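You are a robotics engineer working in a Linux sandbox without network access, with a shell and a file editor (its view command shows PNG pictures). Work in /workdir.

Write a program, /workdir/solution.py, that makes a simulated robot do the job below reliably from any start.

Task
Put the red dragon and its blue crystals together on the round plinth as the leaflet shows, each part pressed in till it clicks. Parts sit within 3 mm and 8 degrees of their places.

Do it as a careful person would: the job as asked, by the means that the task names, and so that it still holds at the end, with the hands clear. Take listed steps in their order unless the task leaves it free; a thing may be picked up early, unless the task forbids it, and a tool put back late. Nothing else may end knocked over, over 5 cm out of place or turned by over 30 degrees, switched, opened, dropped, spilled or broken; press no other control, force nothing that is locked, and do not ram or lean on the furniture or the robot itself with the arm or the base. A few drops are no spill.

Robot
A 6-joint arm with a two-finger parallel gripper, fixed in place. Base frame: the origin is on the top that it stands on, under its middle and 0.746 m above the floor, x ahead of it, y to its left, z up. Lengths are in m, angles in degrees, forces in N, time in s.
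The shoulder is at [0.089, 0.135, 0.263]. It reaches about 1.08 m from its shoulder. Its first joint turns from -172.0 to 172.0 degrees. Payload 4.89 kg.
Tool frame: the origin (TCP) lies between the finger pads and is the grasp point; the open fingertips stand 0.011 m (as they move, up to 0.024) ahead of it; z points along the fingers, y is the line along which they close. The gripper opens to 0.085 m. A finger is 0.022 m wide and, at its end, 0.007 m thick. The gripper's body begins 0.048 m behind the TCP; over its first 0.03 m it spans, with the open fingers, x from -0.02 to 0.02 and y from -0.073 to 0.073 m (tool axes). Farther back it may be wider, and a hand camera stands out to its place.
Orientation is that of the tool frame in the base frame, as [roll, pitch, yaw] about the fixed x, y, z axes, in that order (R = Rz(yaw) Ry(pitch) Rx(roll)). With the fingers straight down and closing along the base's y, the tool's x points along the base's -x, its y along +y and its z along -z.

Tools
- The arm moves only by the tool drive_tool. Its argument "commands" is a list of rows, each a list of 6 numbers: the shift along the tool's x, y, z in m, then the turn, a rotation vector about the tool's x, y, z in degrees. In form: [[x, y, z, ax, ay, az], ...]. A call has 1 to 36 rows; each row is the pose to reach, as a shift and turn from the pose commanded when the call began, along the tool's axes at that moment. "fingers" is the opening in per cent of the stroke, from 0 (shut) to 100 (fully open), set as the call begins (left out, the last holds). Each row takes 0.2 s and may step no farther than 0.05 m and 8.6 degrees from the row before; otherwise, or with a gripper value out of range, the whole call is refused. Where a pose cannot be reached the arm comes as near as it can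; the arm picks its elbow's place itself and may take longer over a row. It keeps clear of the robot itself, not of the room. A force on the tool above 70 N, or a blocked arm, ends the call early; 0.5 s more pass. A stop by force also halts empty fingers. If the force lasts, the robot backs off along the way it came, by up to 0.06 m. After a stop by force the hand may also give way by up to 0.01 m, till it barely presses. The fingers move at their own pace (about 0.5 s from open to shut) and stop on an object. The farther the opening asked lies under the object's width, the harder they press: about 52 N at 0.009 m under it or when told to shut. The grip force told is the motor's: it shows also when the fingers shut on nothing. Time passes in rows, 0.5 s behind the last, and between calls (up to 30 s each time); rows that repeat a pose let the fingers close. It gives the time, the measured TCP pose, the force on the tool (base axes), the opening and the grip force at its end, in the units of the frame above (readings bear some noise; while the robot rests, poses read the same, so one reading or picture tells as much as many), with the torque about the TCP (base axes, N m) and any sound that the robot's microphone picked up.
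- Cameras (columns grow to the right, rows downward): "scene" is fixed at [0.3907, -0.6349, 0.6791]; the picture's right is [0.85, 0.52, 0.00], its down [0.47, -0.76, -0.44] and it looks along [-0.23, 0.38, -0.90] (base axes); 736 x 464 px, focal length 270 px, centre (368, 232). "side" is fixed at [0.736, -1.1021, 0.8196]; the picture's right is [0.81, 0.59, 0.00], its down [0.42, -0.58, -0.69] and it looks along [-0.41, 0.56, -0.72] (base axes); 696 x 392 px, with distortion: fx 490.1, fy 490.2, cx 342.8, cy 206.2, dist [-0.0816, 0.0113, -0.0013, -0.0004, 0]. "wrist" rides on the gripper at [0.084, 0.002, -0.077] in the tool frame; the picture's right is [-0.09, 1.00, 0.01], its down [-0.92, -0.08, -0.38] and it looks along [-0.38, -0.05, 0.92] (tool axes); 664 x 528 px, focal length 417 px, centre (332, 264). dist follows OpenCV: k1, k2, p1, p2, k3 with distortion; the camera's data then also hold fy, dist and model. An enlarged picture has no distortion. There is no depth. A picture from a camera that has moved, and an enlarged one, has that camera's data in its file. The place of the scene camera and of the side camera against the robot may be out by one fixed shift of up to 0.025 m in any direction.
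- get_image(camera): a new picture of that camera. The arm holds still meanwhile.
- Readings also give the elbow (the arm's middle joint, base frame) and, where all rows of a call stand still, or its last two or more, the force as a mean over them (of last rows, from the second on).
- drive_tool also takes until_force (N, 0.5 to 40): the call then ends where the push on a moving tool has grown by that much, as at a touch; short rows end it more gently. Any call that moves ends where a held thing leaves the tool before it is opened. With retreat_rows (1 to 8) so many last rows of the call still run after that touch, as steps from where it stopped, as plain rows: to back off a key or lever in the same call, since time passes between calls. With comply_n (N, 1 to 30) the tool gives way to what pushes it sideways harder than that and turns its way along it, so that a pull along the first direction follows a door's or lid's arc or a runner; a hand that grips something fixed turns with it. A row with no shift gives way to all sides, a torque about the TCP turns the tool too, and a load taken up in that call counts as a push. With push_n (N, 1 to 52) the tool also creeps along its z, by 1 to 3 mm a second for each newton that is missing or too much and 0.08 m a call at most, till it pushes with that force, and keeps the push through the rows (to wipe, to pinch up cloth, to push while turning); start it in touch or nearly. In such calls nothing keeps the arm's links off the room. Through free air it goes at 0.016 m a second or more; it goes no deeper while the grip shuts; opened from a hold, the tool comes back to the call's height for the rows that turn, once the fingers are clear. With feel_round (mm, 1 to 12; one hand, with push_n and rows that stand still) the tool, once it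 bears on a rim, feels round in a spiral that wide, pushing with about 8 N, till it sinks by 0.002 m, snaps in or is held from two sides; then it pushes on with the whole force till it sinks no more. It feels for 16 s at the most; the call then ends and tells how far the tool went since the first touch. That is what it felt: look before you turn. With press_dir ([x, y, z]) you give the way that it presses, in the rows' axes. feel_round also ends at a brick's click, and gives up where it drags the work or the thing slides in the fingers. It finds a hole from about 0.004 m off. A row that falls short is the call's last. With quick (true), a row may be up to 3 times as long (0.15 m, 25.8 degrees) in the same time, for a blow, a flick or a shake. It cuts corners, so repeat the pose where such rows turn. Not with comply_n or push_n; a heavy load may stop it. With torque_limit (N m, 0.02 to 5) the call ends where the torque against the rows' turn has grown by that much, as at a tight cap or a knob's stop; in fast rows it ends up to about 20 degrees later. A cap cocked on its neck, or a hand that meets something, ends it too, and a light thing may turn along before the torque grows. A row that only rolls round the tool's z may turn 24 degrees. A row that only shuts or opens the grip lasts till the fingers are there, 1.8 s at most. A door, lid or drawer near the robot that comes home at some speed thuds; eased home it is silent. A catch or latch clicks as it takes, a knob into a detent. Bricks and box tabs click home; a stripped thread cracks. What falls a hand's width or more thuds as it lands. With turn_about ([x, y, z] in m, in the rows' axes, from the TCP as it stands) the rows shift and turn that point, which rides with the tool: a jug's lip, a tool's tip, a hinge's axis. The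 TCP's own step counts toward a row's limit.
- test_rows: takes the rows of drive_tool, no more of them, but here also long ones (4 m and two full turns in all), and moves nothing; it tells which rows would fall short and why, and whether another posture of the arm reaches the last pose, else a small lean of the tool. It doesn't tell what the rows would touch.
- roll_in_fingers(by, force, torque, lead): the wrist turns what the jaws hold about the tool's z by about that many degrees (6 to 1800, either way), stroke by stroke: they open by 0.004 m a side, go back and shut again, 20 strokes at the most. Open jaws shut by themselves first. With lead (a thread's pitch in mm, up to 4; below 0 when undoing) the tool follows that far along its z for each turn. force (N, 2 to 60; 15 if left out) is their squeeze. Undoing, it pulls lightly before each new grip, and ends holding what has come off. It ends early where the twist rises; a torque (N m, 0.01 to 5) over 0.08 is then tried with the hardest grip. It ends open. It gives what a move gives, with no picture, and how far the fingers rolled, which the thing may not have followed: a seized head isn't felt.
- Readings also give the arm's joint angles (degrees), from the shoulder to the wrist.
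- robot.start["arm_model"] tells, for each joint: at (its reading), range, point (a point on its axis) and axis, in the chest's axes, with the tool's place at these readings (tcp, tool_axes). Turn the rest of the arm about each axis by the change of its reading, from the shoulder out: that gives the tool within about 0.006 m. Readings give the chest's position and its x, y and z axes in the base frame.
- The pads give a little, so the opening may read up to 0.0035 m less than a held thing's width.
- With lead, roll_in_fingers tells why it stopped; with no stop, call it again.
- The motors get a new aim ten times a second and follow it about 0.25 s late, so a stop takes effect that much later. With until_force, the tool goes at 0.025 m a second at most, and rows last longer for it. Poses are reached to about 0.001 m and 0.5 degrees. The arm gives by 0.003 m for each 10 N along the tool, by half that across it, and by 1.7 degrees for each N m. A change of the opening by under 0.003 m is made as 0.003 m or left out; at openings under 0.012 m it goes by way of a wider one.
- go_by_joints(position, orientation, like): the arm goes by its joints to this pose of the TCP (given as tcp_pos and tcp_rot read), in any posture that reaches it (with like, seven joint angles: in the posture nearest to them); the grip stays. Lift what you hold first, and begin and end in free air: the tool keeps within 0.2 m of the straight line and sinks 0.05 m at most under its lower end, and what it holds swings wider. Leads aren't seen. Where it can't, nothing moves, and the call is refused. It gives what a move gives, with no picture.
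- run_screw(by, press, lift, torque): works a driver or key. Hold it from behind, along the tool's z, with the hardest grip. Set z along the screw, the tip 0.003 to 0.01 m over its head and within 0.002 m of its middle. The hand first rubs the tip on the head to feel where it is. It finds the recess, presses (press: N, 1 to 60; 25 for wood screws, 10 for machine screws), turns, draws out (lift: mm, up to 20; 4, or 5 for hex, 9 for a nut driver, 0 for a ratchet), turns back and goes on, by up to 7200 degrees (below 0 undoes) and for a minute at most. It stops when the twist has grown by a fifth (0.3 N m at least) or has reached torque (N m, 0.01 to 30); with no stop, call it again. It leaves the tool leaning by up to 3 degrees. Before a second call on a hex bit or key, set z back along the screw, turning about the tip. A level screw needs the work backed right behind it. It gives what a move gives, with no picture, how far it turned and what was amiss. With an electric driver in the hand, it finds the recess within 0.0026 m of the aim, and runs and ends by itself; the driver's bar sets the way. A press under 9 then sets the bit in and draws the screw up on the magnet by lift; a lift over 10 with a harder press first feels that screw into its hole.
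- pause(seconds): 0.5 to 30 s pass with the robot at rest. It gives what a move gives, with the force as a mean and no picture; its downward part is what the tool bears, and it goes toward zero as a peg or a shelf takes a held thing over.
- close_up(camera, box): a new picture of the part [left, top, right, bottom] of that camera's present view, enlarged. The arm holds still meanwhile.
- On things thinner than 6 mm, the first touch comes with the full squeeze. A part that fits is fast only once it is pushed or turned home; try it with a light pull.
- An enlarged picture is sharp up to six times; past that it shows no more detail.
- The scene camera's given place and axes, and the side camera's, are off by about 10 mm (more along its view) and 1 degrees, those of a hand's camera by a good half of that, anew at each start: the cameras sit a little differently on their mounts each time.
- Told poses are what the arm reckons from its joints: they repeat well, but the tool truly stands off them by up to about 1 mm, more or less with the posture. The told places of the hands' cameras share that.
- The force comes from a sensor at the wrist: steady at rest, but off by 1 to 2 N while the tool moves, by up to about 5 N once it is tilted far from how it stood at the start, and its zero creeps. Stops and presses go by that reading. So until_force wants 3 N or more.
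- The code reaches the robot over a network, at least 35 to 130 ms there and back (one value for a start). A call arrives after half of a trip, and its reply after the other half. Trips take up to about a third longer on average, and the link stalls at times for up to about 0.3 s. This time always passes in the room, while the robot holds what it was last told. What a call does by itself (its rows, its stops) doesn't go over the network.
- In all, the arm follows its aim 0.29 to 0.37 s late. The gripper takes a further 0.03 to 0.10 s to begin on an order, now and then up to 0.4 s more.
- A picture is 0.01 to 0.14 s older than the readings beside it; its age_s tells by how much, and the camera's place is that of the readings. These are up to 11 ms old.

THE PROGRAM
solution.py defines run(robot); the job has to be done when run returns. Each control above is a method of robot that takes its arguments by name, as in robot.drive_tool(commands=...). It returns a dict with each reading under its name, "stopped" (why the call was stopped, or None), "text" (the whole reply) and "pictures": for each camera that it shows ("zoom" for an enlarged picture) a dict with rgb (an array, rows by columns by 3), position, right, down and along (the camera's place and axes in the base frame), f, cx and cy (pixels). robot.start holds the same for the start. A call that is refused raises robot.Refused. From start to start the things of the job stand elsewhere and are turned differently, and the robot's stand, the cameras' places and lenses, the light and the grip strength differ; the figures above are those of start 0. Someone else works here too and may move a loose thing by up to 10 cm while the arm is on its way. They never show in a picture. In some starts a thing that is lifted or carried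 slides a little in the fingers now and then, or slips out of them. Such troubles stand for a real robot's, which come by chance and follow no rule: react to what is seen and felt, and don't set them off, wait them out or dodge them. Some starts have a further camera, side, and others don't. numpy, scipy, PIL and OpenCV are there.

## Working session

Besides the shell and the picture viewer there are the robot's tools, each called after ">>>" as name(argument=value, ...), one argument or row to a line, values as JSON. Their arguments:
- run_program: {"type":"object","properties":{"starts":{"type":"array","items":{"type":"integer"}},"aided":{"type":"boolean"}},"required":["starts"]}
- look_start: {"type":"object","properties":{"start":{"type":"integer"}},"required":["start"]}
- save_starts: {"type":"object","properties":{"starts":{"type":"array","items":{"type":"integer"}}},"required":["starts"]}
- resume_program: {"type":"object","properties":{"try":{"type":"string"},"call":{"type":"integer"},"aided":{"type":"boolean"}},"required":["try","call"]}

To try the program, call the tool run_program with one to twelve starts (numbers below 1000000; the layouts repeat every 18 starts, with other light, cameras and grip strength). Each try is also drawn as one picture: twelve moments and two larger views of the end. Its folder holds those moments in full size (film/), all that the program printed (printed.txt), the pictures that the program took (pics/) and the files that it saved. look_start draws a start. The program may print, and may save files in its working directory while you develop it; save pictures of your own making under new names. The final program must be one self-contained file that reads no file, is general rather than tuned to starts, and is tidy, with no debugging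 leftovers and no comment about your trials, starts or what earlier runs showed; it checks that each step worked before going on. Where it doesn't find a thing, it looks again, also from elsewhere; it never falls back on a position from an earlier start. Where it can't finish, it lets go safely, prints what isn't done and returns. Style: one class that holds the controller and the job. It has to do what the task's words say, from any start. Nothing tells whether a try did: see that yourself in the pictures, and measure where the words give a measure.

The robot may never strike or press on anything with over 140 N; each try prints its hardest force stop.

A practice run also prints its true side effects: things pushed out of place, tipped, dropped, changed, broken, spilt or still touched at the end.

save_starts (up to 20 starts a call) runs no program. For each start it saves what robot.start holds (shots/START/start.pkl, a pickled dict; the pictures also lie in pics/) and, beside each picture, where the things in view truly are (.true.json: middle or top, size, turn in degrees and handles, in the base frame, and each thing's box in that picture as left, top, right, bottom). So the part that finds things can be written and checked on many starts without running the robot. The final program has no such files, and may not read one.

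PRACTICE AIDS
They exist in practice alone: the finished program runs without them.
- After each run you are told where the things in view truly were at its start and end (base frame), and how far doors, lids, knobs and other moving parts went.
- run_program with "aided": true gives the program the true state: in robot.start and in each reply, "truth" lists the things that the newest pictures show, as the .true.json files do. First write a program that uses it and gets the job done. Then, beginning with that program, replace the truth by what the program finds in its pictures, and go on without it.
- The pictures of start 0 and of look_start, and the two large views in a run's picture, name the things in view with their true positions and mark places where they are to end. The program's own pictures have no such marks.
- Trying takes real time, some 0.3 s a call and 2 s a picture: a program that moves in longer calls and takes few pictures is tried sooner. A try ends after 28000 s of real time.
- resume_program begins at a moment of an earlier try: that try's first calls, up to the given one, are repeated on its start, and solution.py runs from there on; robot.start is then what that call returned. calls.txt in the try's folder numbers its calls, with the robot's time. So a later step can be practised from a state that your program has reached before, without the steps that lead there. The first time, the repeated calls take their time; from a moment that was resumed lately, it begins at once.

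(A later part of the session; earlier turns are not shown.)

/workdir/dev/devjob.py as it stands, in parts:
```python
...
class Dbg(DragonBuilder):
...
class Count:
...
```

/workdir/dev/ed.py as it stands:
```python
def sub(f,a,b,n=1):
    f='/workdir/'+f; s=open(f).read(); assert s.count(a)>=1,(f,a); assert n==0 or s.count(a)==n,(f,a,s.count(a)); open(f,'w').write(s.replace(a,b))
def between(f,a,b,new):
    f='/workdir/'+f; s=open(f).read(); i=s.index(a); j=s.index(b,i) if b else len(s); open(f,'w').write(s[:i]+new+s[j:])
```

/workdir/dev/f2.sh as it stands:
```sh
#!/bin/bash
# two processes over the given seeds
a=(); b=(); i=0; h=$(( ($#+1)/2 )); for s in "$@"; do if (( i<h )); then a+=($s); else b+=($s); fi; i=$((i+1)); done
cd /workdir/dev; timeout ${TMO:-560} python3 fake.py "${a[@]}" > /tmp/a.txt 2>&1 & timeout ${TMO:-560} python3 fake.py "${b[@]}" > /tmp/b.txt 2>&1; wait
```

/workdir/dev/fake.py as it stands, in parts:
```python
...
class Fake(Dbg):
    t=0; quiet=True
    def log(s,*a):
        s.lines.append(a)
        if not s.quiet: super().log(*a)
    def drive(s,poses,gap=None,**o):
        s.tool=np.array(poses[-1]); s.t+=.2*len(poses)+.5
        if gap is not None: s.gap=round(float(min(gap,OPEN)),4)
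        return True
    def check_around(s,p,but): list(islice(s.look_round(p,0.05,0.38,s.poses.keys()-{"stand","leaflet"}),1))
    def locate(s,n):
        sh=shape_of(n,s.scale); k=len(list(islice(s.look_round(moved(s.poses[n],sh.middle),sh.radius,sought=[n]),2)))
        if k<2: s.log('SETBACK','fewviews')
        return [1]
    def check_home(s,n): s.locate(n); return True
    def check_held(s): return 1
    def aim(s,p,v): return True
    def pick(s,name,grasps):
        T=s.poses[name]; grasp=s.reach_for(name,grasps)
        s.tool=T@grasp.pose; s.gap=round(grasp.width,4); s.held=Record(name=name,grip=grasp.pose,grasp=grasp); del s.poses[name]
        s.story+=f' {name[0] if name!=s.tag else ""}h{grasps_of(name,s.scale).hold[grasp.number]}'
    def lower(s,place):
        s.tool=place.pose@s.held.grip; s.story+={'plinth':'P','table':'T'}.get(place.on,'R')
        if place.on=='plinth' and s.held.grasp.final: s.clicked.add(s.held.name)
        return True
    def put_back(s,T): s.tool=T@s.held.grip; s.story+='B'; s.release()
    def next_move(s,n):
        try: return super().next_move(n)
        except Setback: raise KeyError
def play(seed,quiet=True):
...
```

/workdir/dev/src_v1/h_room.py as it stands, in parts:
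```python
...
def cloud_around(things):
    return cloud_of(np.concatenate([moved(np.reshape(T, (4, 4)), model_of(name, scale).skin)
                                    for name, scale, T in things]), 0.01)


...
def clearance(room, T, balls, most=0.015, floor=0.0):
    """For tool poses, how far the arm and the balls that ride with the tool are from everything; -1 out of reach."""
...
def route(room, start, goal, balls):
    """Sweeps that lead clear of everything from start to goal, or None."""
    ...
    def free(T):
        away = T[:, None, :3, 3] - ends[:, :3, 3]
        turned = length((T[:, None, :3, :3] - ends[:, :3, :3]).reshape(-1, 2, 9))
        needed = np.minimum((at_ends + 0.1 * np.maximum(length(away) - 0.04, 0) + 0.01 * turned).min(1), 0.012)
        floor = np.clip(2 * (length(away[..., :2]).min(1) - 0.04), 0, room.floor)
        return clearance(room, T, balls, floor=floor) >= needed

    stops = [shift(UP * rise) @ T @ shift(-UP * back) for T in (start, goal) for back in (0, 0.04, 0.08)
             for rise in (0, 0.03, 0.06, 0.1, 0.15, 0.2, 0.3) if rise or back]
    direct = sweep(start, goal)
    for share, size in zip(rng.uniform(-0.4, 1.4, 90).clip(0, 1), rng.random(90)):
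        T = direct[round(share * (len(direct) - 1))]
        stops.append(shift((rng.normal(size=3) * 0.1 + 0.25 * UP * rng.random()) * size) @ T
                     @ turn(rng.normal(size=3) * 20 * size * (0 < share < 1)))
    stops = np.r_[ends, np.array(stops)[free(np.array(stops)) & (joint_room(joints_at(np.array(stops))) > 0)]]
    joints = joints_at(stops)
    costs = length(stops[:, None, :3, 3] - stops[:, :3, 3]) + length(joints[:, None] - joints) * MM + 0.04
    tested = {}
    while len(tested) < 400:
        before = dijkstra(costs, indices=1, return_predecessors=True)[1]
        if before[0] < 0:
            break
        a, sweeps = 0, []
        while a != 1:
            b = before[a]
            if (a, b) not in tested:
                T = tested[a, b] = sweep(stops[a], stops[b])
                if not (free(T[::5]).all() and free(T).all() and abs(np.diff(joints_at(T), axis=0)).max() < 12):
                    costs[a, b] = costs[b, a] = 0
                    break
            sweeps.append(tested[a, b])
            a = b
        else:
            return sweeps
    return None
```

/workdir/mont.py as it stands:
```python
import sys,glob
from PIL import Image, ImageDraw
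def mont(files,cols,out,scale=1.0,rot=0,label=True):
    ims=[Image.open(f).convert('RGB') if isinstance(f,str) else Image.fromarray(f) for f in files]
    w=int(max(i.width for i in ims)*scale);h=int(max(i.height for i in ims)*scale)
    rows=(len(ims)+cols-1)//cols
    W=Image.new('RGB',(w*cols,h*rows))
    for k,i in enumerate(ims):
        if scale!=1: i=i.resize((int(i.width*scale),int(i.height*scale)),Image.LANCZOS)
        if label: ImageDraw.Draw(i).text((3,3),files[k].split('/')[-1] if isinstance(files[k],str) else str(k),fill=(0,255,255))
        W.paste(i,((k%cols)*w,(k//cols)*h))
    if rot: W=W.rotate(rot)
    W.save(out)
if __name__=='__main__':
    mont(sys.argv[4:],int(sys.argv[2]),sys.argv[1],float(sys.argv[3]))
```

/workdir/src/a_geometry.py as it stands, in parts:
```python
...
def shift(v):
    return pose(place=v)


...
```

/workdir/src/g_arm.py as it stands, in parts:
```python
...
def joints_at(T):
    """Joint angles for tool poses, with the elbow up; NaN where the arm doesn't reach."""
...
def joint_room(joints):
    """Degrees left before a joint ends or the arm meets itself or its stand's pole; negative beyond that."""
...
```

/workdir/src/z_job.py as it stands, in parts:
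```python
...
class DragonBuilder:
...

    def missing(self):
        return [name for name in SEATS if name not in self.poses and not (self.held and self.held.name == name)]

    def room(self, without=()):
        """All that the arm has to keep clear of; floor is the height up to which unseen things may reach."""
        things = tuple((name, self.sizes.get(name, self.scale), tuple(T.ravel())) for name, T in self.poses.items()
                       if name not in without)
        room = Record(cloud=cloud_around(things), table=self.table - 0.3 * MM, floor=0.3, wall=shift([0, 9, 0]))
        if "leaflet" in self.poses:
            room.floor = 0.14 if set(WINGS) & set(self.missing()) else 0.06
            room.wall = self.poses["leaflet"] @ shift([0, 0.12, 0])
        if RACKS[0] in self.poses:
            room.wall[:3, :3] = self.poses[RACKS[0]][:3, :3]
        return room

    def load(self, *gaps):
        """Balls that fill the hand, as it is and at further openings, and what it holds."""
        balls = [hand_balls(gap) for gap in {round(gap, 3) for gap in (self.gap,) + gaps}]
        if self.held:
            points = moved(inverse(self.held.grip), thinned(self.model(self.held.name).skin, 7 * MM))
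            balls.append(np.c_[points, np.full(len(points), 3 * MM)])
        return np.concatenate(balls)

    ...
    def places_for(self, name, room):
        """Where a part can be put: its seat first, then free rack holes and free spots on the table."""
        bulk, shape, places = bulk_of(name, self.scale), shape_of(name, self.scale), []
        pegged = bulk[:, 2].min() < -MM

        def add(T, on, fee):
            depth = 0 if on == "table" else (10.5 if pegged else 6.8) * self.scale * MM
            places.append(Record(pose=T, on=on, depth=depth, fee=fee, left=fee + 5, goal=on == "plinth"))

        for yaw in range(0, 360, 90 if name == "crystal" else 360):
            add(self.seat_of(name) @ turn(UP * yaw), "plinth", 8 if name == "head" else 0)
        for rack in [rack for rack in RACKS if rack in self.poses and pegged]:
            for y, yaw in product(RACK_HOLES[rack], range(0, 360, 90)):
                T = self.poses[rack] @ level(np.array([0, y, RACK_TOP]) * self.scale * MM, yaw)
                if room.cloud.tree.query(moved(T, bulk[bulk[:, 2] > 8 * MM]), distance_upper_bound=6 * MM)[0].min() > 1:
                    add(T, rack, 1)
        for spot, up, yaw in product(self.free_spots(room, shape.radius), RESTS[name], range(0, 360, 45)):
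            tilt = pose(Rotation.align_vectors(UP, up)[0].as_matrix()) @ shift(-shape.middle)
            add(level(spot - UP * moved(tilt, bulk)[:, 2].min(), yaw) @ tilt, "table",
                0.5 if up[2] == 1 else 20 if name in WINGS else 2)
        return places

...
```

```bash
cd /workdir/dev && sed -i "s/^    t=0; quiet=True/    t=0; quiet=True; force=0\n    def press(s,*a): s.clicked.add(s.held.name); s.story+='p'/" fake.py && ./f2.sh 1 2 3 4 5 6 10 11 12 13 14 17 18; tail -n 8 /tmp/a.txt /tmp/b.txt
```

```text
==> /tmp/a.txt <==
1  |cr h3P |bo h1T h0P |ta h4T h52P h0p |ri h0P |le h0P |ne h3R h0P |he h18R h0P | noroute 7 setb 0 52s
2  |cr h3T h3P |bo h1T h0P |ta h47R h0P |ri h0P |le h0P |ne h1R h0P |he h16R h0P | noroute 0 setb 0 37s
3  |cr h12P h1p |bo h2T h1T h0P |ta h49T h52P h0p |ri h0P |le h0P |ne h1R h0P |he h14R h0P | noroute 0 setb 0 41s
4  |cr lh0R h1T h3P |bo h1T h0P |ta h53P h0p |ri h0P |le h0P |ne h1R h0P |he h16R h0P | noroute 0 setb 0 33s
5  |cr h1P |bo h1T h0P |ta h52R h0P |ri h0P |le h0P |ne h1R h0P |he h18R h0P | noroute 0 setb 0 32s
6  |cr h3P |bo h1T h0P |ta h16P h0p |ri h0P |le h0P |ne h0T h0P |he h17T h15R h0P | noroute 4 setb 0 38s
10  |cr h2T h3T h3P |bo h2T h1P h0p |ta h46P h0p |ri h0P |le h0P |ne h1R h1P |he h15R h0P | noroute 6 setb 0 49s

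==> /tmp/b.txt <==
11  |cr |bo h1T h0P |ta h11P h0p |ri h0P |le h0P |ne h1R h0P |he h16R h0P | noroute 1 setb 0 28s
12  |cr h12P h3p |bo h2T h1P h0p |ta h4T h39P h0p |ri h0P |le h0P |ne h1R h0P |he h16R h0P | noroute 2 setb 0 42s
13  |cr h5P h3p |bo h2T h1P h0p |ta h50T h47P h0p |ri h0P |le h0P |ne h3R h0P |he h16R h0P | noroute 5 setb 0 50s
14  |cr h1T h3P |bo h2T h1T h0P |ta h46R h0P |ri h0P |le h0P |ne h3T h3T h3T h3T h3T h3T h3T h3T h3T h3T h3T h3T h3T h3T h3T h3T FAILr |he h15R h0P | noroute 17 setb 0 120s
17  |cr h5T h1T h1P |bo h1T h0P |ta h50P h0p |ri h0P |le h0P |ne h1R h0P |he h16R h0P | noroute 1 setb 0 36s
18  |cr h3T h3P |bo h1T h0P |ta h53R h0P |ri h0P |le h0P |ne h0P |he h15R h0P | noroute 1 setb 0 27s
```

```bash
cd /workdir/dev && cat > t17.py <<'E'
from fake import *
import core
cases=[]
orig=Fake.travel
def travel(s,goal,gap=None):
    st=s.tool; ok=orig(s,goal,gap)
    if not ok and len([c for c in cases if c[0]==(seed,s.tag)])<2:
        cases.append(((seed,s.tag),pickle.dumps({k:v for k,v in vars(s).items() if k!='lines'}),goal,gap))
        if s.story.count('h3T h3T h3T'): raise KeyError
    return ok
Fake.travel=travel
for seed in map(int,sys.argv[2:]): play(seed)
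pickle.dump(cases,open(sys.argv[1],'wb'))
E
(python3 t17.py /tmp/c1.pkl 1 6 10 >/dev/null & python3 t17.py /tmp/c2.pkl 13 14 >/dev/null; wait); cat > t18.py <<'E'
from fake import *
for f in ('/tmp/c1.pkl','/tmp/c2.pkl'):
  for key,st,goal,gap in pickle.load(open(f,'rb')):
    d=Fake.__new__(Fake); d.__dict__.update(pickle.loads(st)); room=d.room(); load=d.load(gap or d.gap); t0=time.time()
    r=route(room,d.tool,goal,load)
    print(key,'held' if d.held else '',r and len(r),f'{time.time()-t0:.1f}s',joints_at(d.tool).round(),joints_at(goal).round())
    if not r:
      for T in (d.tool,goal): print('    up',(clearance(room,np.array([shift(UP*h)@T for h in (0,.01,.02,.04,.06,.08,.1,.15,.2)]),load)*1000).round(),'back',(clearance(room,np.array([T@shift(-UP*h) for h in (.02,.04,.06,.08,.12)]),load)*1000).round())
E
python3 t18.py | sed 's/  */ /g; s/\. / /g'
```

```text
(1, 'body') held None 2.3s [-34 67 46 111 129 94.] [-63 41 97 81 67 14.]
 up [15 15 15 15 15 15 15 15 15.] back [15 15 15 15 15.]
 up [ 9 15 15 15 15 15 15 15 15.] back [15 15 15 15 15.]
(1, 'body') held None 2.2s [-34 67 46 111 129 94.] [-72 42 96 79 74 9.]
 up [15 15 15 15 15 15 15 15 15.] back [15 15 15 15 15.]
 up [ 9 15 15 15 15 15 15 15 15.] back [15 15 15 15 15.]
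(6, 'neck') held None 1.1s [ 21 19 140 158 89 48.] [-17 31 120 149 91 -17.]
 up [12 15 15 15 15 15 15 15 15.] back [15 15 15 15 15.]
 up [ 8 15 15 15 15 15 15 15 15.] back [15 15 15 15 15.]
(6, 'neck') held None 1.4s [ 21 19 140 158 89 48.] [-16 38 105 141 89 29.]
 up [12 15 15 15 15 15 15 15 15.] back [15 15 15 15 15.]
 up [ 8 15 15 15 15 15 15 15 15.] back [15 15 15 15 15.]
(6, 'head') held None 1.6s [-29 30 116 106 85 45.] [ -9 63 57 80 39 -80.]
 up [15 15 15 15 15 15 15 15 15.] back [15 15 15 14 1.]
 up [ 9 15 15 15 15 15 15 15 15.] back [15 15 15 15 15.]
(6, 'head') held None 1.4s [-29 30 116 106 85 45.] [ 48 37 111 107 140 -164.]
 up [15 15 15 15 15 15 15 15 15.] back [15 15 15 14 1.]
 up [ 9 15 15 15 15 15 15 15 15.] back [15 15 15 15 15.]
(10, 'body') held None 1.6s [-84 63 56 130 103 17.] [-96 32 114 139 106 84.]
 up [12 15 15 15 15 15 15 15 15.] back [15 15 15 15 15.]
 up [10 15 15 15 15 15 15 15 15.] back [15 15 15 15 15.]
(10, 'body') held None 2.9s [-84 63 56 130 103 17.] [-102 42 91 118 98 123.]
 up [12 15 15 15 15 15 15 15 15.] back [15 15 15 15 15.]
 up [10 15 15 15 15 15 15 15 15.] back [15 15 15 15 15.]
(10, 'neck') held None 1.5s [-108 49 82 107 63 -141.] [-53 45 93 89 131 -30.]
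 up [15 15 15 15 15 15 15 15 15.] back [15 15 15 15 6.]
 up [ 9 15 15 15 15 15 15 15 15.] back [15 15 15 15 15.]
(13, 'tail') held None 1.6s [-94 58 72 156 84 -75.] [-73 65 54 45 84 11.]
 up [15 15 15 15 15 15 15 15 15.] back [15 12 9 15 15.]
 up [ 9 15 15 15 15 15 15 15 15.] back [ 13 10 15 15 -1000.]
(13, 'tail') held None 1.5s [-94 58 72 156 84 -75.] [-95 46 102 170 104 -32.]
 up [15 15 15 15 15 15 15 15 15.] back [15 12 9 15 15.]
 up [10 15 15 15 15 15 15 15 15.] back [15 15 15 15 15.]
(14, 'body') held None 2.1s [-83 67 46 123 103 19.] [-75 16 143 146 102 105.]
 up [15 15 15 15 15 15 15 15 15.] back [15 15 15 15 15.]
 up [ 10 15 15 15 15 15 15 15 -1000.] back [15 15 15 15 15.]
(14, 'neck') held None 1.5s [-108 36 104 121 81 -131.] [-50 50 93 75 138 -34.]
 up [14 15 15 15 5 -0 -2 15 15.] back [ 15 15 14 14 -1000.]
 up [ 9 15 15 15 15 15 15 15 15.] back [14 15 15 15 15.]
(14, 'neck') held None 1.7s [-96 59 68 140 76 -62.] [-50 50 94 75 138 -34.]
 up [15 15 15 15 15 15 15 15 15.] back [15 15 15 15 15.]
 up [ 9 15 15 15 15 15 15 15 15.] back [14 15 15 15 15.]
```

```bash
cd /workdir/dev && python3 - <<'E'
from ed import *
sub('src/h_room.py','''                    costs[a, b] = costs[b, a] = 0
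''','''                    costs[a, b] = costs[b, a] = 0
                    # Sweeps between stops near these two are likely to be blocked as well.
                    alike = np.outer(nearness[a], nearness[b])
                    costs += 0.05 * (alike + alike.T) * (costs > 0)
''')
sub('src/h_room.py','''    tested = {}
''','''    tested, nearness = {}, np.exp(-costs / 0.2)
''')
E
python3 t18.py | sed 's/  */ /g; s/\. / /g' | grep -v '^ up'
```

```text
(1, 'body') held 2 0.3s [-34 67 46 111 129 94.] [-63 41 97 81 67 14.]
(1, 'body') held 2 0.3s [-34 67 46 111 129 94.] [-72 42 96 79 74 9.]
(6, 'neck') held 2 0.1s [ 21 19 140 158 89 48.] [-17 31 120 149 91 -17.]
(6, 'neck') held 3 0.3s [ 21 19 140 158 89 48.] [-16 38 105 141 89 29.]
(6, 'head') held 2 0.2s [-29 30 116 106 85 45.] [ -9 63 57 80 39 -80.]
(6, 'head') held 3 0.2s [-29 30 116 106 85 45.] [ 48 37 111 107 140 -164.]
(10, 'body') held 2 0.2s [-84 63 56 130 103 17.] [-96 32 114 139 106 84.]
(10, 'body') held 2 0.3s [-84 63 56 130 103 17.] [-102 42 91 118 98 123.]
(10, 'neck') held 3 0.3s [-108 49 82 107 63 -141.] [-53 45 93 89 131 -30.]
(13, 'tail') held 2 0.2s [-94 58 72 156 84 -75.] [-73 65 54 45 84 11.]
(13, 'tail') held 2 0.2s [-94 58 72 156 84 -75.] [-95 46 102 170 104 -32.]
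(14, 'body') held 3 0.4s [-83 67 46 123 103 19.] [-75 16 143 146 102 105.]
(14, 'neck') held 3 0.3s [-108 36 104 121 81 -131.] [-50 50 93 75 138 -34.]
(14, 'neck') held 2 0.2s [-96 59 68 140 76 -62.] [-50 50 94 75 138 -34.]
```

```bash
cd /workdir/dev && python3 - <<'E'
from ed import *
sub('src/h_room.py','''    stops = np.r_[ends, np.array(stops)[free(np.array(stops)) & (joint_room(joints_at(np.array(stops))) > 0)]]
''','''    stops, inward = np.array(stops), room.wall[:3, 1]
    over_table = stops[:, :3, 3] @ inward > min(room.edge, *ends[:, :3, 3] @ inward) - 0.005
    stops = np.r_[ends, stops[over_table & free(stops) & (joint_room(joints_at(stops)) > 0)]]
''')
between('src/z_job.py','    def room','    def load','''    def room(self, without=()):
        """All that the arm has to keep clear of.

        Unseen things may reach up to floor, and a held part is carried behind edge, over the table."""
        things = tuple((name, self.sizes.get(name, self.scale), tuple(T.ravel())) for name, T in self.poses.items()
                       if name not in without)
        room = Record(cloud=cloud_around(things), table=self.table - 0.3 * MM, floor=0.3, wall=shift([0, 9, 0]), edge=-9)
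        if "leaflet" in self.poses:
            room.floor = 0.14 if set(WINGS) & set(self.missing()) else 0.06
            room.wall = self.poses["leaflet"] @ shift([0, 0.12, 0])
        for rack in self.poses.keys() & RACKS:
            room.wall[:3, :3] = self.poses[rack][:3, :3]
            room.edge = self.poses[rack][:3, 3] @ room.wall[:3, 1] - 0.24 if self.held else room.edge
        return room

''')
sub('src/z_job.py','for rack in self.poses.keys() & RACKS:','for rack in self.racks():')
sub('src/z_job.py','for rack in [rack for rack in RACKS if rack in self.poses and pegged]:','for rack in self.racks() if pegged else ():')
sub('src/z_job.py','''    def missing(self):''','''    def racks(self):
        return [rack for rack in RACKS if rack in self.poses]

    def missing(self):''')
E
cat > sol_dev.py <<'E'
import sys,resource; sys.path.insert(0,'/workdir/dev')
from devjob import *
def run(robot):
    sys.stdout,out=open('log.txt','w'),sys.stdout
    try: Dbg(Count(robot)).run()
    except Exception: traceback.print_exc(file=sys.stdout)
    sys.stdout.flush(); sys.stdout=out; L=open('log.txt').readlines()
    print(L[-1][:150].strip(),'| setbacks',sum('SETBACK' in l for l in L),'MB',resource.getrusage(0).ru_maxrss//1000,'cpu',round(time.process_time()))
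E
cp sol_dev.py ../solution.py; python3 fake.py 14 | tail -1; free -m
```

```text
14  |cr h1T h3P |bo h2T h1P h0p |ta h46R h0P |ri h0P |le h0P |ne h3R h0P |he h15R h0P | noroute 0 setb 0 31s
               total        used        free      shared  buff/cache   available
Mem:            3984         350        3490          13         369        3634
Swap:              0           0           0
```

>>> run_program(
  starts=[1,2,3,4,7,8],
  aided=true,
)

```text
start 1: the program ran to its end; ended at 790 s after 530 calls; force stops 0; side effects: none; picture: runs/021_start1/film.png
truly, at the start (base frame, m): dragon plinth middle [0.529, -0.373, 0.013], turned 104.0 degrees; crystal cluster middle [0.411, -0.247, 0.01], turned -155.0 degrees; dragon body middle [0.728, -0.514, 0.024], turned 51.0 degrees; dragon tail middle [0.633, -0.599, 0.012], turned 13.0 degrees; dragon wing middle [0.509, -0.579, 0.063], turned 129.0 degrees; dragon wing middle [0.212, -0.208, 0.063], turned 129.0 degrees; dragon neck middle [0.257, -0.37, 0.009], turned 52.0 degrees; dragon head middle [0.319, -0.413, 0.009], turned 69.0 degrees; leaflet middle [0.162, -0.536, 0.128], turned 118.0 degrees
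truly, at the end (base frame, m): dragon plinth middle [0.528, -0.373, 0.013], turned 104.0 degrees; crystal cluster middle [0.564, -0.328, 0.041], turned 15.0 degrees; dragon body middle [0.52, -0.374, 0.054], turned 104.0 degrees; dragon tail middle [0.459, -0.375, 0.104], turned 104.0 degrees; dragon wing middle [0.533, -0.432, 0.126], turned 102.0 degrees; dragon wing middle [0.505, -0.316, 0.126], turned 105.0 degrees; dragon neck middle [0.551, -0.366, 0.104], turned 105.0 degrees; dragon head middle [0.566, -0.363, 0.144], turned 104.0 degrees; leaflet middle [0.162, -0.536, 0.128], turned 118.0 degrees
The dragon and its crystals are mounted; every part clicked home. | setbacks 0 MB 354 cpu 74

start 2: the program ran to its end; ended at 809 s after 568 calls; force stops 0; side effects: none; picture: runs/021_start2/film.png
truly, at the start (base frame, m): dragon plinth middle [0.483, -0.227, 0.012], turned 123.0 degrees; crystal cluster middle [0.224, -0.217, 0.008], turned 63.0 degrees; dragon body middle [0.825, -0.343, 0.023], turned 138.0 degrees; dragon tail middle [0.683, -0.334, 0.019], turned -10.0 degrees; dragon wing middle [0.702, -0.458, 0.064], turned 140.0 degrees; dragon wing middle [0.336, -0.15, 0.064], turned 140.0 degrees; dragon neck middle [0.613, -0.041, 0.008], turned -131.0 degrees; dragon head middle [0.695, -0.135, 0.008], turned -140.0 degrees; leaflet middle [0.383, -0.505, 0.128], turned 136.0 degrees
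truly, at the end (base frame, m): dragon plinth middle [0.483, -0.228, 0.012], turned 124.0 degrees; crystal cluster middle [0.503, -0.172, 0.041], turned 34.0 degrees; dragon body middle [0.476, -0.233, 0.053], turned 124.0 degrees; dragon tail middle [0.418, -0.253, 0.104], turned 122.0 degrees; dragon wing middle [0.51, -0.284, 0.127], turned 122.0 degrees; dragon wing middle [0.441, -0.182, 0.127], turned 126.0 degrees; dragon neck middle [0.503, -0.214, 0.104], turned 124.0 degrees; dragon head middle [0.517, -0.205, 0.145], turned 124.0 degrees; leaflet middle [0.383, -0.505, 0.128], turned 136.0 degrees
The dragon and its crystals are mounted; every part clicked home. | setbacks 1 MB 353 cpu 75

start 3: the program ran to its end; ended at 734 s after 488 calls; force stops 0; side effects: none; picture: runs/021_start3/film.png
truly, at the start (base frame, m): dragon plinth middle [0.553, 0.218, 0.006], turned 179.0 degrees; crystal cluster middle [0.299, 0.109, 0.002], turned 96.0 degrees; dragon body middle [0.975, 0.329, 0.017], turned -89.0 degrees; dragon tail middle [0.864, 0.075, 0.005], turned 41.0 degrees; dragon wing middle [0.801, 0.149, 0.057], turned 176.0 degrees; dragon wing middle [0.326, 0.179, 0.057], turned 176.0 degrees; dragon neck middle [0.522, 0.393, 0.002], turned 72.0 degrees; dragon head middle [0.329, 0.268, 0.002], turned -116.0 degrees
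truly, at the end (base frame, m): dragon plinth middle [0.55, 0.217, 0.006], turned 179.0 degrees; crystal cluster middle [0.517, 0.265, 0.035], turned -1.0 degrees; dragon body middle [0.55, 0.209, 0.046], turned 179.0 degrees; dragon tail middle [1.135, 0.32, 0.013], turned -59.0 degrees; dragon wing middle [0.801, 0.149, 0.057], turned 176.0 degrees; dragon wing middle [0.326, 0.179, 0.057], turned 176.0 degrees; dragon neck middle [0.522, 0.393, 0.002], turned 72.0 degrees; dragon head middle [0.329, 0.268, 0.002], turned -116.0 degrees
Stopped: there is no way to take the tail to its seat. Not mounted: tail, right wing, left wing, neck, head. | setbacks 20 MB 357 cpu 83

start 4: the program ran to its end; ended at 766 s after 545 calls; force stops 0; side effects: none; picture: runs/021_start4/film.png
truly, at the start (base frame, m): dragon plinth middle [0.051, -0.566, 0.01], turned -15.0 degrees; crystal cluster middle [0.001, -0.25, 0.007], turned 114.0 degrees; dragon body middle [0.28, -0.731, 0.021], turned -9.0 degrees; dragon tail middle [0.277, -0.516, 0.017], turned -99.0 degrees; dragon wing middle [0.045, -0.827, 0.062], turned 88.0 degrees; dragon wing middle [0.06, -0.349, 0.062], turned 88.0 degrees; dragon neck middle [0.185, -0.319, 0.006], turned 11.0 degrees; dragon head middle [0.228, -0.196, 0.006], turned 161.0 degrees; leaflet middle [-0.209, -0.563, 0.135], turned 90.0 degrees
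truly, at the end (base frame, m): dragon plinth middle [0.051, -0.568, 0.01], turned -14.0 degrees; crystal cluster middle [0.074, -0.622, 0.039], turned -104.0 degrees; dragon body middle [0.053, -0.56, 0.051], turned -14.0 degrees; dragon tail middle [0.083, -0.506, 0.102], turned -16.0 degrees; dragon wing middle [-0.006, -0.545, 0.125], turned -15.0 degrees; dragon wing middle [0.112, -0.574, 0.125], turned -13.0 degrees; dragon neck middle [0.045, -0.591, 0.102], turned -11.0 degrees; dragon head middle [0.041, -0.608, 0.142], turned -14.0 degrees; leaflet middle [-0.209, -0.563, 0.135], turned 90.0 degrees
The dragon and its crystals are mounted; every part clicked home. | setbacks 1 MB 344 cpu 59

start 7: the program ran to its end; ended at 817 s after 552 calls; force stops 0; side effects: none; picture: runs/021_start7/film.png
truly, at the start (base frame, m): dragon plinth middle [0.437, -0.423, 0.005], turned -61.0 degrees; crystal cluster middle [0.516, -0.704, 0.001], turned 57.0 degrees; dragon body middle [0.35, -0.136, 0.015], turned -176.0 degrees; dragon tail middle [0.157, -0.35, 0.001], turned -26.0 degrees; dragon wing middle [0.284, -0.207, 0.055], turned -50.0 degrees; dragon wing middle [0.587, -0.573, 0.055], turned -50.0 degrees; dragon neck middle [0.646, -0.549, 0.001], turned 68.0 degrees; dragon head middle [0.554, -0.802, 0.001], turned -132.0 degrees; leaflet middle [0.652, -0.286, 0.116], turned -60.0 degrees
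truly, at the end (base frame, m): dragon plinth middle [0.44, -0.421, 0.005], turned -61.0 degrees; crystal cluster middle [0.416, -0.474, 0.033], turned -151.0 degrees; dragon body middle [0.447, -0.417, 0.045], turned -61.0 degrees; dragon tail middle [0.506, -0.403, 0.095], turned -63.0 degrees; dragon wing middle [0.419, -0.365, 0.117], turned -63.0 degrees; dragon wing middle [0.476, -0.47, 0.117], turned -61.0 degrees; dragon neck middle [0.419, -0.433, 0.095], turned -61.0 degrees; dragon head middle [0.405, -0.44, 0.135], turned -62.0 degrees; leaflet middle [0.652, -0.286, 0.116], turned -60.0 degrees
The dragon and its crystals are mounted; every part clicked home. | setbacks 1 MB 374 cpu 64

start 8: the program ran to its end; ended at 1055 s after 701 calls; force stops 0; side effects: none; picture: runs/021_start8/film.png
truly, at the start (base frame, m): dragon plinth middle [0.05, -0.568, 0.006], turned 0.0 degrees; crystal cluster middle [0.087, -0.407, 0.002], turned -106.0 degrees; dragon body middle [0.312, -0.941, 0.018], turned 151.0 degrees; dragon tail middle [0.291, -0.608, 0.014], turned 30.0 degrees; dragon wing middle [0.086, -0.786, 0.063], turned 92.0 degrees; dragon wing middle [0.068, -0.298, 0.063], turned 92.0 degrees; dragon neck middle [0.28, -0.269, 0.002], turned -105.0 degrees; dragon head middle [0.014, -0.404, 0.002], turned 56.0 degrees; leaflet middle [-0.19, -0.567, 0.129], turned 97.0 degrees
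truly, at the end (base frame, m): dragon plinth middle [0.05, -0.568, 0.006], turned 0.0 degrees; crystal cluster middle [0.088, -0.62, 0.038], turned 180.0 degrees; dragon body middle [-0.054, -1.191, 0.018], turned 143.0 degrees; dragon tail middle [0.291, -0.608, 0.014], turned 30.0 degrees; dragon wing middle [0.086, -0.786, 0.063], turned 92.0 degrees; dragon wing middle [0.068, -0.298, 0.063], turned 92.0 degrees; dragon neck middle [0.28, -0.269, 0.002], turned -105.0 degrees; dragon head middle [0.014, -0.404, 0.002], turned 56.0 degrees
Stopped: the body wasn't found. Not mounted: body, tail, right wing, left wing, neck, head. | setbacks 17 MB 365 cpu 91
```

```bash
cd /workdir/runs && for s in 1 2 4 7; do echo "== $s"; grep -e SETB -e stopped -e feel -e again -e "doubted \['" -e 'no route' -e thud -e SEATED 021_start$s/log.txt | cut -c1-140; done; echo == 3; sed -n '/checkpoint tail/,$p' 021_start3/log.txt | grep -v press | head -40 | cut -c1-150
```

```text
== 1
[177s p35] SEATED crystal [-0.1 0.3 -0.2] [ -0.4 -0. -179.4]
[252s p47] feel from 5.03
[252s p47] stopped stopped in row 10: it sank and bears again, or is held from two sides; the commanded pose is now the measured [0.2, 1.3, 
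[277s p49] SEATED body [0.2 0.3 0.3] [-0. 0.1 -0.1]
[357s p61] feel from 8.96
[357s p61] stopped stopped in row 10: it sank and bears again, or is held from two sides; the commanded pose is now the measured [-2.7, 1.3,
[423s p67] SEATED tail [0.4 0.1 0.4] [ 0.1 -0.2 2.6]
[473s p75] SEATED right wing [ 0.4 0.2 -1.1] [-0.6 -0.4 -1.3]
[503s p81] feel from 8.43
[536s p83] SEATED left wing [ 0.7 1.3 -1.1] [-1.2 0.5 -1.6]
[570s p89] feel from 9.34
[570s p89] stopped stopped in row 10: it sank and bears again, or is held from two sides; the commanded pose is now the measured [-1.2, -2.6
[611s p95] feel from 9.5
[645s p97] SEATED neck [ 0. -0.1 1.1] [-0.1 0.3 0.2]
[713s p109] feel from 8.87
[713s p109] stopped stopped in row 10: it sank and bears again, or is held from two sides; the commanded pose is now the measured [0.5, 1.1,
[756s p115] feel from 7.91
[790s p117] SEATED head [0.4 0.2 1.9] [-2.1 -0.7 0.6]
== 2
[224s p44] feel from 5.23
[224s p44] stopped stopped in row 10: it sank and bears again, or is held from two sides; the commanded pose is now the measured [2.0, 0.4, 
[242s p46] SEATED crystal [0.1 0. 0.4] [ 0. 0.1 -89.6]
[332s p60] SEATED body [ 0.4 -0.1 0.4] [-0.1 -0.1 -0.1]
[368s p66] feel from 8.35
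[368s p66] stopped stopped in row 10: the held thing left the tool; the commanded pose is now the measured one [-0.4, 0.2, 0.0]
[376s p66] SETBACK the tail slipped out of the fingers
[430s p75] feel from 9.5
[430s p75] stopped stopped in row 10: it sank and bears again, or is held from two sides; the commanded pose is now the measured [0.0, -0.4,
[477s p81] feel from 9.03
[477s p81] stopped stopped in row 10: it sank and bears again, or is held from two sides; the commanded pose is now the measured [-0.2, -0.7
[501s p83] SEATED tail [ 0.4 -0.3 0.3] [ 0.2 -0.5 0.2]
[532s p89] feel from 7.82
[532s p89] stopped stopped in row 10: it sank and bears again, or is held from two sides; the commanded pose is now the measured [-0.4, -0.6
[558s p91] SEATED right wing [-0.2 -0.1 -0.1] [-0.6 -0.5 -0.5]
[587s p97] feel from 8.09
[587s p97] stopped stopped in row 10: it sank and bears again, or is held from two sides; the commanded pose is now the measured [0.3, -0.5,
[610s p99] SEATED left wing [-0.2 -0.4 -0. ] [-0.7 0.7 -0.1]
[648s p105] feel from 10.59
[648s p105] stopped stopped in row 10: it sank and bears again, or is held from two sides; the commanded pose is now the measured [0.6, 1.2,
[693s p111] feel from 8.17
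[693s p111] stopped stopped in row 10: it sank and bears again, or is held from two sides; the commanded pose is now the measured [-0.1, 0.0
[718s p113] SEATED neck [-0. -0. 0.2] [ 0. 0.3 -0.3]
[751s p119] feel from 10.32
[751s p119] stopped stopped in row 10: it sank and bears again, or is held from two sides; the commanded pose is now the measured [-0.3, 0.5
[796s p125] feel from 7.8
[796s p125] stopped stopped in row 10: it sank and bears again, or is held from two sides; the commanded pose is now the measured [-0.6, -0.
[809s p127] SEATED head [ 0.1 -0. 0.3] [-0.6 -0.7 -0.2]
== 4
[147s p30] feel from 7.55
[147s p30] stopped stopped in row 10: it sank and bears again, or is held from two sides; the commanded pose is now the measured [0.5, -0.6,
[248s p44] SEATED crystal [-0. 0.1 -0.4] [ 0.2 0.1 89.8]
[348s p58] SEATED body [0.1 0.5 0.2] [ 0.2 0.1 -0.3]
[430s p70] SEATED tail [ 0.2 0. -0. ] [ 0.3 -0.4 0.2]
[463s p76] feel from 8.18
[463s p76] stopped stopped in row 10: it sank and bears again, or is held from two sides; the commanded pose is now the measured [0.3, 0.0, 
[480s p78] SEATED right wing [ 0.3 0.2 -0.2] [-0.6 -0.6 0.1]
[530s p86] SEATED left wing [ 0. -0.1 -0.3] [-0.5 0.7 -0.6]
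[553s p91] stopped stopped in row 15: the held thing left the tool; the commanded pose is now the measured one [0.9, -0.6, -1.0]
[557s p91] SETBACK the neck slipped out of the fingers
[644s p106] feel from 8.85
[678s p108] SEATED neck [ 0.3 0.1 -0.1] [ 0.1 -0.6 2.9]
[709s p114] feel from 9.8
[709s p114] stopped stopped in row 10: it sank and bears again, or is held from two sides; the commanded pose is now the measured [-1.5, 0.3
[752s p120] feel from 7.49
[752s p120] stopped stopped in row 10: it sank and bears again, or is held from two sides; the commanded pose is now the measured [0.0, -0.5
[766s p122] SEATED head [ 0.4 -0.1 -0.1] [0.3 0. 0. ]
== 7
[203s p39] SEATED crystal [ 0.1 0.2 -0.2] [ 0. 0.1 -90. ]
[330s p57] SEATED body [-0.1 0.1 -0. ] [ 0. 0. -0.1]
[356s p62] stopped stopped in row 9: the held thing left the tool; the commanded pose is now the measured one [2.5, -1.0, -3.6]
[356s p62] heard: thud [2.5, -1.0, -3.6]
[359s p62] SETBACK the tail slipped out of the fingers
[413s p71] feel from 7.97
[413s p71] stopped stopped in row 10: it sank and bears again, or is held from two sides; the commanded pose is now the measured [-1.2, -3.9
[466s p77] SEATED tail [ 0.1 -0.1 -0.2] [ 0.1 -0.7 0.3]
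[515s p85] SEATED right wing [ 0.2 0.3 -0.6] [-0.5 -0.5 -0. ]
[546s p91] feel from 7.73
[546s p91] stopped stopped in row 10: it sank and bears again, or is held from two sides; the commanded pose is now the measured [0.5, 1.4, 
[577s p93] SEATED left wing [-0.1 0.1 -0.3] [-0.6 0.7 -1.1]
[615s p99] stopped t: 617.4 tcp_pos: [0.4125, -0.6545, 0.0583] tcp_rot: [158.4, -67.9, 78.7] wrist_force: [2.8, -2.0, -3.4] momen [2.8, -2.0
[617s p99] stopped t: 618.4 tcp_pos: [0.4121, -0.6535, 0.0581] tcp_rot: [159.8, -67.6, 77.9] wrist_force: [3.0, -2.1, -3.3] momen [3.0, -2.1
[620s p99] feel from 14.51
[620s p99] stopped t: 637.2 tcp_pos: [0.4083, -0.6471, 0.049] tcp_rot: [159.8, -67.6, 77.5] wrist_force: [-0.2, -7.2, 7.2] mean f [-0.2, -7.
[688s p107] feel from 8.64
[688s p107] stopped stopped in row 10: it sank and bears again, or is held from two sides; the commanded pose is now the measured [0.0, 0.6,
[710s p109] SEATED neck [0.2 0. 0. ] [ 0.1 -0.1 -0.2]
[750s p115] feel from 9.25
[750s p115] stopped stopped in row 10: it sank and bears again, or is held from two sides; the commanded pose is now the measured [0.0, -6.6
[799s p121] feel from 8.58
[799s p121] stopped stopped in row 10: it sank and bears again, or is held from two sides; the commanded pose is now the measured [0.8, -0.5
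[816s p123] SEATED head [0. 0.3 0.1] [-2.5 -0.7 -0.6]
== 3
[470s p81] === checkpoint tail call 309
[482s p84] locate tail 0.9 [0. 0.489] up [ 0.78 -0.17 -0.6 ]
[482s p84] plan tail 18.17 ['table', 'plinth', 'plinth'] () 0
[493s p84] grasp 49 z [-0.83 0.31 0.46] tilt 11.0
[493s p85] pregrasp 0.89 [ 0.2 -0.1 0.1]
[497s p85] gripped 10.9 7.31 [ 0.5 -0.3 1.9]
[499s p86] in hand 0.91 [0.6 0.5 0.5] [-1.6 0.8 1.6] sd [0.3 0.3 0.4 0.4 0.5 0.4] gap 10.9
[502s p86] stopped stopped in row 6: the held thing left the tool; the commanded pose is now the measured one [0.7, -0.1, 1.4]
[502s p86] heard: thud [0.7, -0.1, 1.4]
[504s p86] SETBACK the tail slipped out of the fingers
[507s p86] TRUE dragon tail [0.864 0.075 0.005] -> [0.967 0.243 0.013] -10.0 88
[519s p90] try tail 0.87 [0.962 0.234 0.005] 97 0.04 0.03
[526s p92] locate tail 0.88 [0.001 0.136] up [ 0.98 -0.2 0.03]
[526s p92] plan tail 11.54 ['left rack', 'plinth'] () 0
[534s p92] grasp 46 z [-0.62 0.59 -0.52] tilt 43.0
[534s p93] pregrasp 0.81 [-0.1 0. 0.2]
[538s p93] gripped 8.8 7.31 [ 0.7 -0.1 1.5]
[540s p94] in hand 0.77 [ 0.3 0.1 -0.5] [-0.5 1.1 1.2] sd [0.7 0.4 0.8 0.3 0.4 0.8] gap 8.8
[540s p94] stopped stopped in row 5: the held thing left the tool; the commanded pose is now the measured one [1.1, 0.1, 1.2]
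[542s p94] SETBACK the tail slipped out of the fingers
[545s p94] TRUE dragon tail [0.967 0.243 0.013] -> [1.135 0.32 0.013] -59.0 84
[558s p98] try tail 0.9 [1.126 0.315 0.004] 77 0.04 0.03
[566s p100] locate tail 0.92 [0. 0.058] up [ 0.96 -0.26 0.1 ]
[566s p100] plan tail inf False () 0
[566s p100] plan tail inf False ['left wing'] 0
[566s p100] plan tail inf False ['right wing'] 0
[566s p100] plan tail inf False ['neck'] 0
[566s p100] plan tail inf False ['head'] 0
[566s p100] SETBACK there is no way to take the tail to its seat
[579s p103] locate tail 0.91 [0. 0.046] up [ 0.96 -0.26 0.1 ]
[579s p103] plan tail inf False () 0
[579s p103] plan tail inf False ['left wing'] 0
[579s p103] plan tail inf False ['right wing'] 0
[579s p103] plan tail inf False ['neck'] 0
[579s p103] plan tail inf False ['head'] 0
[579s p103] SETBACK there is no way to take the tail to its seat
[591s p106] locate tail 0.91 [0. 0.04] up [ 0.96 -0.26 0.1 ]
[591s p106] plan tail inf False () 0
[591s p106] plan tail inf False ['left wing'] 0
[591s p106] plan tail inf False ['right wing'] 0
```

```bash
cd /workdir/runs && sed -n '/checkpoint body/,$p' 021_start8/log.txt | grep -v press | head -36 | cut -c1-150
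```

```text
[293s p56] === checkpoint body call 206
[304s p59] locate body 0.83 [0. 0.063] up [ 0.99 -0. -0.16]
[304s p59] plan body 7.72 ['table', 'plinth'] () 0
[310s p59] grasp 1 z [-0.87 0. -0.5 ] tilt 39.0
[310s p60] pregrasp 0.83 [-0.2 0.1 0. ]
[314s p60] gripped 14.0 16.27 [-1. 0.5 0.8]
[316s p61] in hand 0.83 [ 0. 1. -1.] [ 1.2 0. -0.2] sd [0.3 0.3 0.3 0.3 0.2 0.2] gap 14.0
[316s p61] stopped stopped in row 10: the held thing left the tool; the commanded pose is now the measured one [-1.6, 0.7, -1.0]
[316s p61] heard: thud [-1.6, 0.7, -1.0]
[320s p61] SETBACK the body slipped out of the fingers
[323s p61] TRUE dragon body [ 0.312 -0.941 0.018] -> [-0.054 -1.191 0.018] 143.0 99
[357s p71] SETBACK the body wasn't found
[408s p81] SETBACK the body wasn't found
[459s p91] SETBACK the body wasn't found
[508s p101] SETBACK the body wasn't found
[562s p111] SETBACK the body wasn't found
[610s p121] SETBACK the body wasn't found
[659s p131] SETBACK the body wasn't found
[708s p141] SETBACK the body wasn't found
[759s p151] SETBACK the body wasn't found
[809s p161] SETBACK the body wasn't found
[858s p171] SETBACK the body wasn't found
[906s p181] SETBACK the body wasn't found
[955s p191] SETBACK the body wasn't found
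[1005s p201] SETBACK the body wasn't found
[1055s p211] SETBACK the body wasn't found
Stopped: the body wasn't found. Not mounted: body, tail, right wing, left wing, neck, head.
```

```bash
cd /workdir/runs && for s in 3 8; do echo == $s; sed -n '/checkpoint crystal/,/checkpoint tail/p' 021_start$s/log.txt | grep -v -e press -e 'plinth check' -e pregr -e locate -e "wasn't found" -e 'plinth after' -e aim| head -34 | sed 's/sd \[[^]]*\]//' | cut -c1-110; done; for s in 4 7; do echo == $s; grep -B4 -A3 'left the tool' 021_start$s/log.txt | cut -c1-110; done
```

```text
== 3
[174s p33] === checkpoint crystal call 103
[186s p36] plan crystal 19.34 ['table', 'plinth'] () 0
[194s p36] grasp 8 z [ 0.95 -0.17 0.26] tilt 18.0
[194s p37] SETBACK the crystal isn't where it was
[204s p40] plan crystal 22.66 ['table', 'plinth'] () 0
[210s p40] grasp 8 z [ 0.95 -0.17 0.26] tilt 19.0
[210s p41] SETBACK the crystal isn't where it was
[221s p44] plan crystal 25.71 ['table', 'plinth'] () 0
[228s p44] grasp 8 z [ 0.95 -0.17 0.26] tilt 18.0
[228s p45] SETBACK the crystal isn't where it was
[239s p48] plan crystal 29.0 ['table', 'plinth'] () 0
[245s p48] grasp 8 z [ 0.95 -0.17 0.26] tilt 19.0
[245s p49] SETBACK the crystal isn't where it was
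[256s p52] plan crystal 17.78 ['plinth', 'plinth'] () 0
[268s p52] grasp 8 z [ 0.85 -0.15 -0.5 ] tilt 31.0
[272s p53] gripped 10.5 9.59 [-0.2 -0.6 -0.7]
[274s p54] in hand 0.92 [-0.6 -1. -0.3] [-0.6 0.7 -0.2]  gap 10.5
[282s p54] carried to plinth 7.31 up [0. 0. 1.] tilt 60.0
[282s p55] in hand 0.93 [ 0. 0.3 -0.2] [-0.1 0.1 0. ]  gap 10.1
[286s p55] lowered [-0.3 0.3 0.5]
[297s p55] TRUE crystal cluster [0.299 0.109 0.002] -> [0.52 0.265 0.036] -1.0 0
[304s p58] plan crystal 3.1 ['plinth'] () 0
[310s p58] grasp 3 z [-0. 0. -1.] tilt 0.0
[315s p59] gripped 19.6 19.18 [ 0. -0.1 2.2]
[318s p59] heard: snap [-3.7, 1.2, 18.7]
[332s p61] SEATED crystal [-0. 0.1 -0.1] [-0. -0. 0.]
[332s p61] === checkpoint body call 212
[344s p64] plan body 13.32 ['table', 'table', 'plinth'] () 0
[350s p64] grasp 2 z [-0.87 -0.5 0. ] tilt 31.0
[354s p65] gripped 65.1 65.21 [-0.1 -1. 1.2]
[356s p66] in hand 0.82 [-0.1 0.3 -1.1] [ 0.3 0.2 -0.2]  gap 65.1
[362s p66] carried to table 11.94 up [ 0.99 0. -0.15] tilt 31.0
[362s p67] in hand 0.78 [-4.6 -0.9 0.2] [-0.2 -0.1 3.2]  gap 65.1
[366s p67] lowered [-1.9 0.4 0.4]
== 8
[115s p26] === checkpoint crystal call 80
[128s p29] plan crystal 17.99 ['table', 'table', 'plinth'] () 0
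[133s p29] grasp 2 z [ 1. -0. -0.] tilt 1.0
[137s p30] gripped 21.2 21.35 [ 0.1 0.5 -0.3]
[139s p31] in hand 0.94 [ 0.2 -0.2 -0.2] [ 0.1 0.1 -0.3]  gap 21.2
[147s p31] carried to table 15.83 up [-1. 0. 0.] tilt 0.0
[147s p32] in hand 0.96 [-0.2 -0.1 -0.1] [ 0. -0. 0.]  gap 21.2
[150s p32] lowered [0.7 0.2 0.3]
[158s p32] TRUE crystal cluster [ 0.087 -0.407 0.002] -> [ 0.284 -0.813 0.002] -45.0 89
[166s p35] plan crystal 10.93 ['table', 'plinth'] () 0
[175s p35] grasp 3 z [ 0.87 0. -0.5 ] tilt 29.0
[175s p35] TRUE crystal cluster [ 0.284 -0.813 0.002] -> [ 0.199 -0.797 0.002] -40.0 89
[175s p36] SETBACK the crystal isn't where it was
[205s p43] try crystal 0.86 [ 0.194 -0.793 0.004] 36 0.02 0.01
[214s p45] plan crystal 11.08 ['table', 'plinth'] () 0
[221s p45] grasp 1 z [ 0. -0.87 -0.5 ] tilt 30.0
[225s p46] gripped 21.2 21.35 [-0.4 0.6 0. ]
[227s p47] in hand 0.93 [-1.3 -0.5 0. ] [ 0.1 0.7 -0. ]  gap 21.2
[235s p47] carried to table 7.72 up [0. 0. 1.] tilt 60.0
[235s p48] in hand 0.92 [ 0.1 0.1 -0.1] [-0.2 0. -0.2]  gap 21.2
[238s p48] lowered [ 0.2 -0.3 -1.1]
[246s p48] TRUE crystal cluster [ 0.199 -0.797 0.002] -> [ 0.225 -0.468 0.017] -90.0 0
[252s p51] plan crystal 2.96 ['plinth'] () 0
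[256s p51] grasp 1 z [ 0. 0. -1.] tilt 0.0
[261s p52] gripped 21.6 21.35 [0.8 0.6 0. ]
[263s p53] in hand 0.95 [-0.1 -0.1 -0.4] [-0. 0.1 0.1]  gap 21.6
[268s p53] carried to plinth 0.74 up [0. 0. 1.] tilt 0.0
[268s p54] in hand 0.92 [-0.2 -0.4 0.1] [-0.1 0.1 0. ]  gap 21.6
[273s p54] lowered [-0.2 -0.2 1.1]
[279s p54] heard: snap [2.9, 2.9, 28.9]
[289s p54] TRUE crystal cluster [ 0.225 -0.468 0.017] -> [ 0.088 -0.62 0.038] 180.0 0
[293s p56] SEATED crystal [-0.1 -0. -0.2] [-0. 0. 89.9]
[293s p56] === checkpoint body call 206
[304s p59] plan body 7.72 ['table', 'plinth'] () 0
== 4
[547s p89] grasp 1 z [-0.87 0. -0.5 ] tilt 35.0
[547s p90] pregrasp 0.94 [ 0.1 -0.1 0.3]
[551s p90] gripped 15.7 18.02 [ 1.4 -0.1 2.1]
[553s p91] in hand 0.94 [-0.1 -1.4 -1.2] [-2.5 0.8 -1.6] sd [0.3 0.3 0.6 0.4 0.4 1.5] gap 15.7
[553s p91] stopped stopped in row 15: the held thing left the tool; the commanded pose is now the measured one
[557s p91] SETBACK the neck slipped out of the fingers
[559s p91] TRUE dragon neck [ 0.185 -0.319 0.006] -> [ 0.088 -0.318 0.006] 27.0 107
[571s p95] try neck 0.95 [ 0.091 -0.323 0.008] 36 0.02 0.02
== 7
[350s p60] grasp 41 z [ 0.2 -0.81 -0.55] tilt 64.0
[350s p61] pregrasp 0.92 [ 0. 0. -0.1]
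[355s p61] gripped 12.1 9.41 [ 3.2 -0.3 -2.9]
[356s p62] in hand 0.91 [-2.4 -0.1 1.2] [-1.1 6.3 0.5] sd [0.4 0.4 0.4 0.4 0.8 0.7] gap 12.1
[356s p62] stopped stopped in row 9: the held thing left the tool; the commanded pose is now the measured one 
[356s p62] heard: thud [2.5, -1.0, -3.6]
[359s p62] SETBACK the tail slipped out of the fingers
[362s p62] TRUE dragon tail [ 0.157 -0.35 0.001] -> [ 0.156 -0.465 0.003] -157.0 54
```

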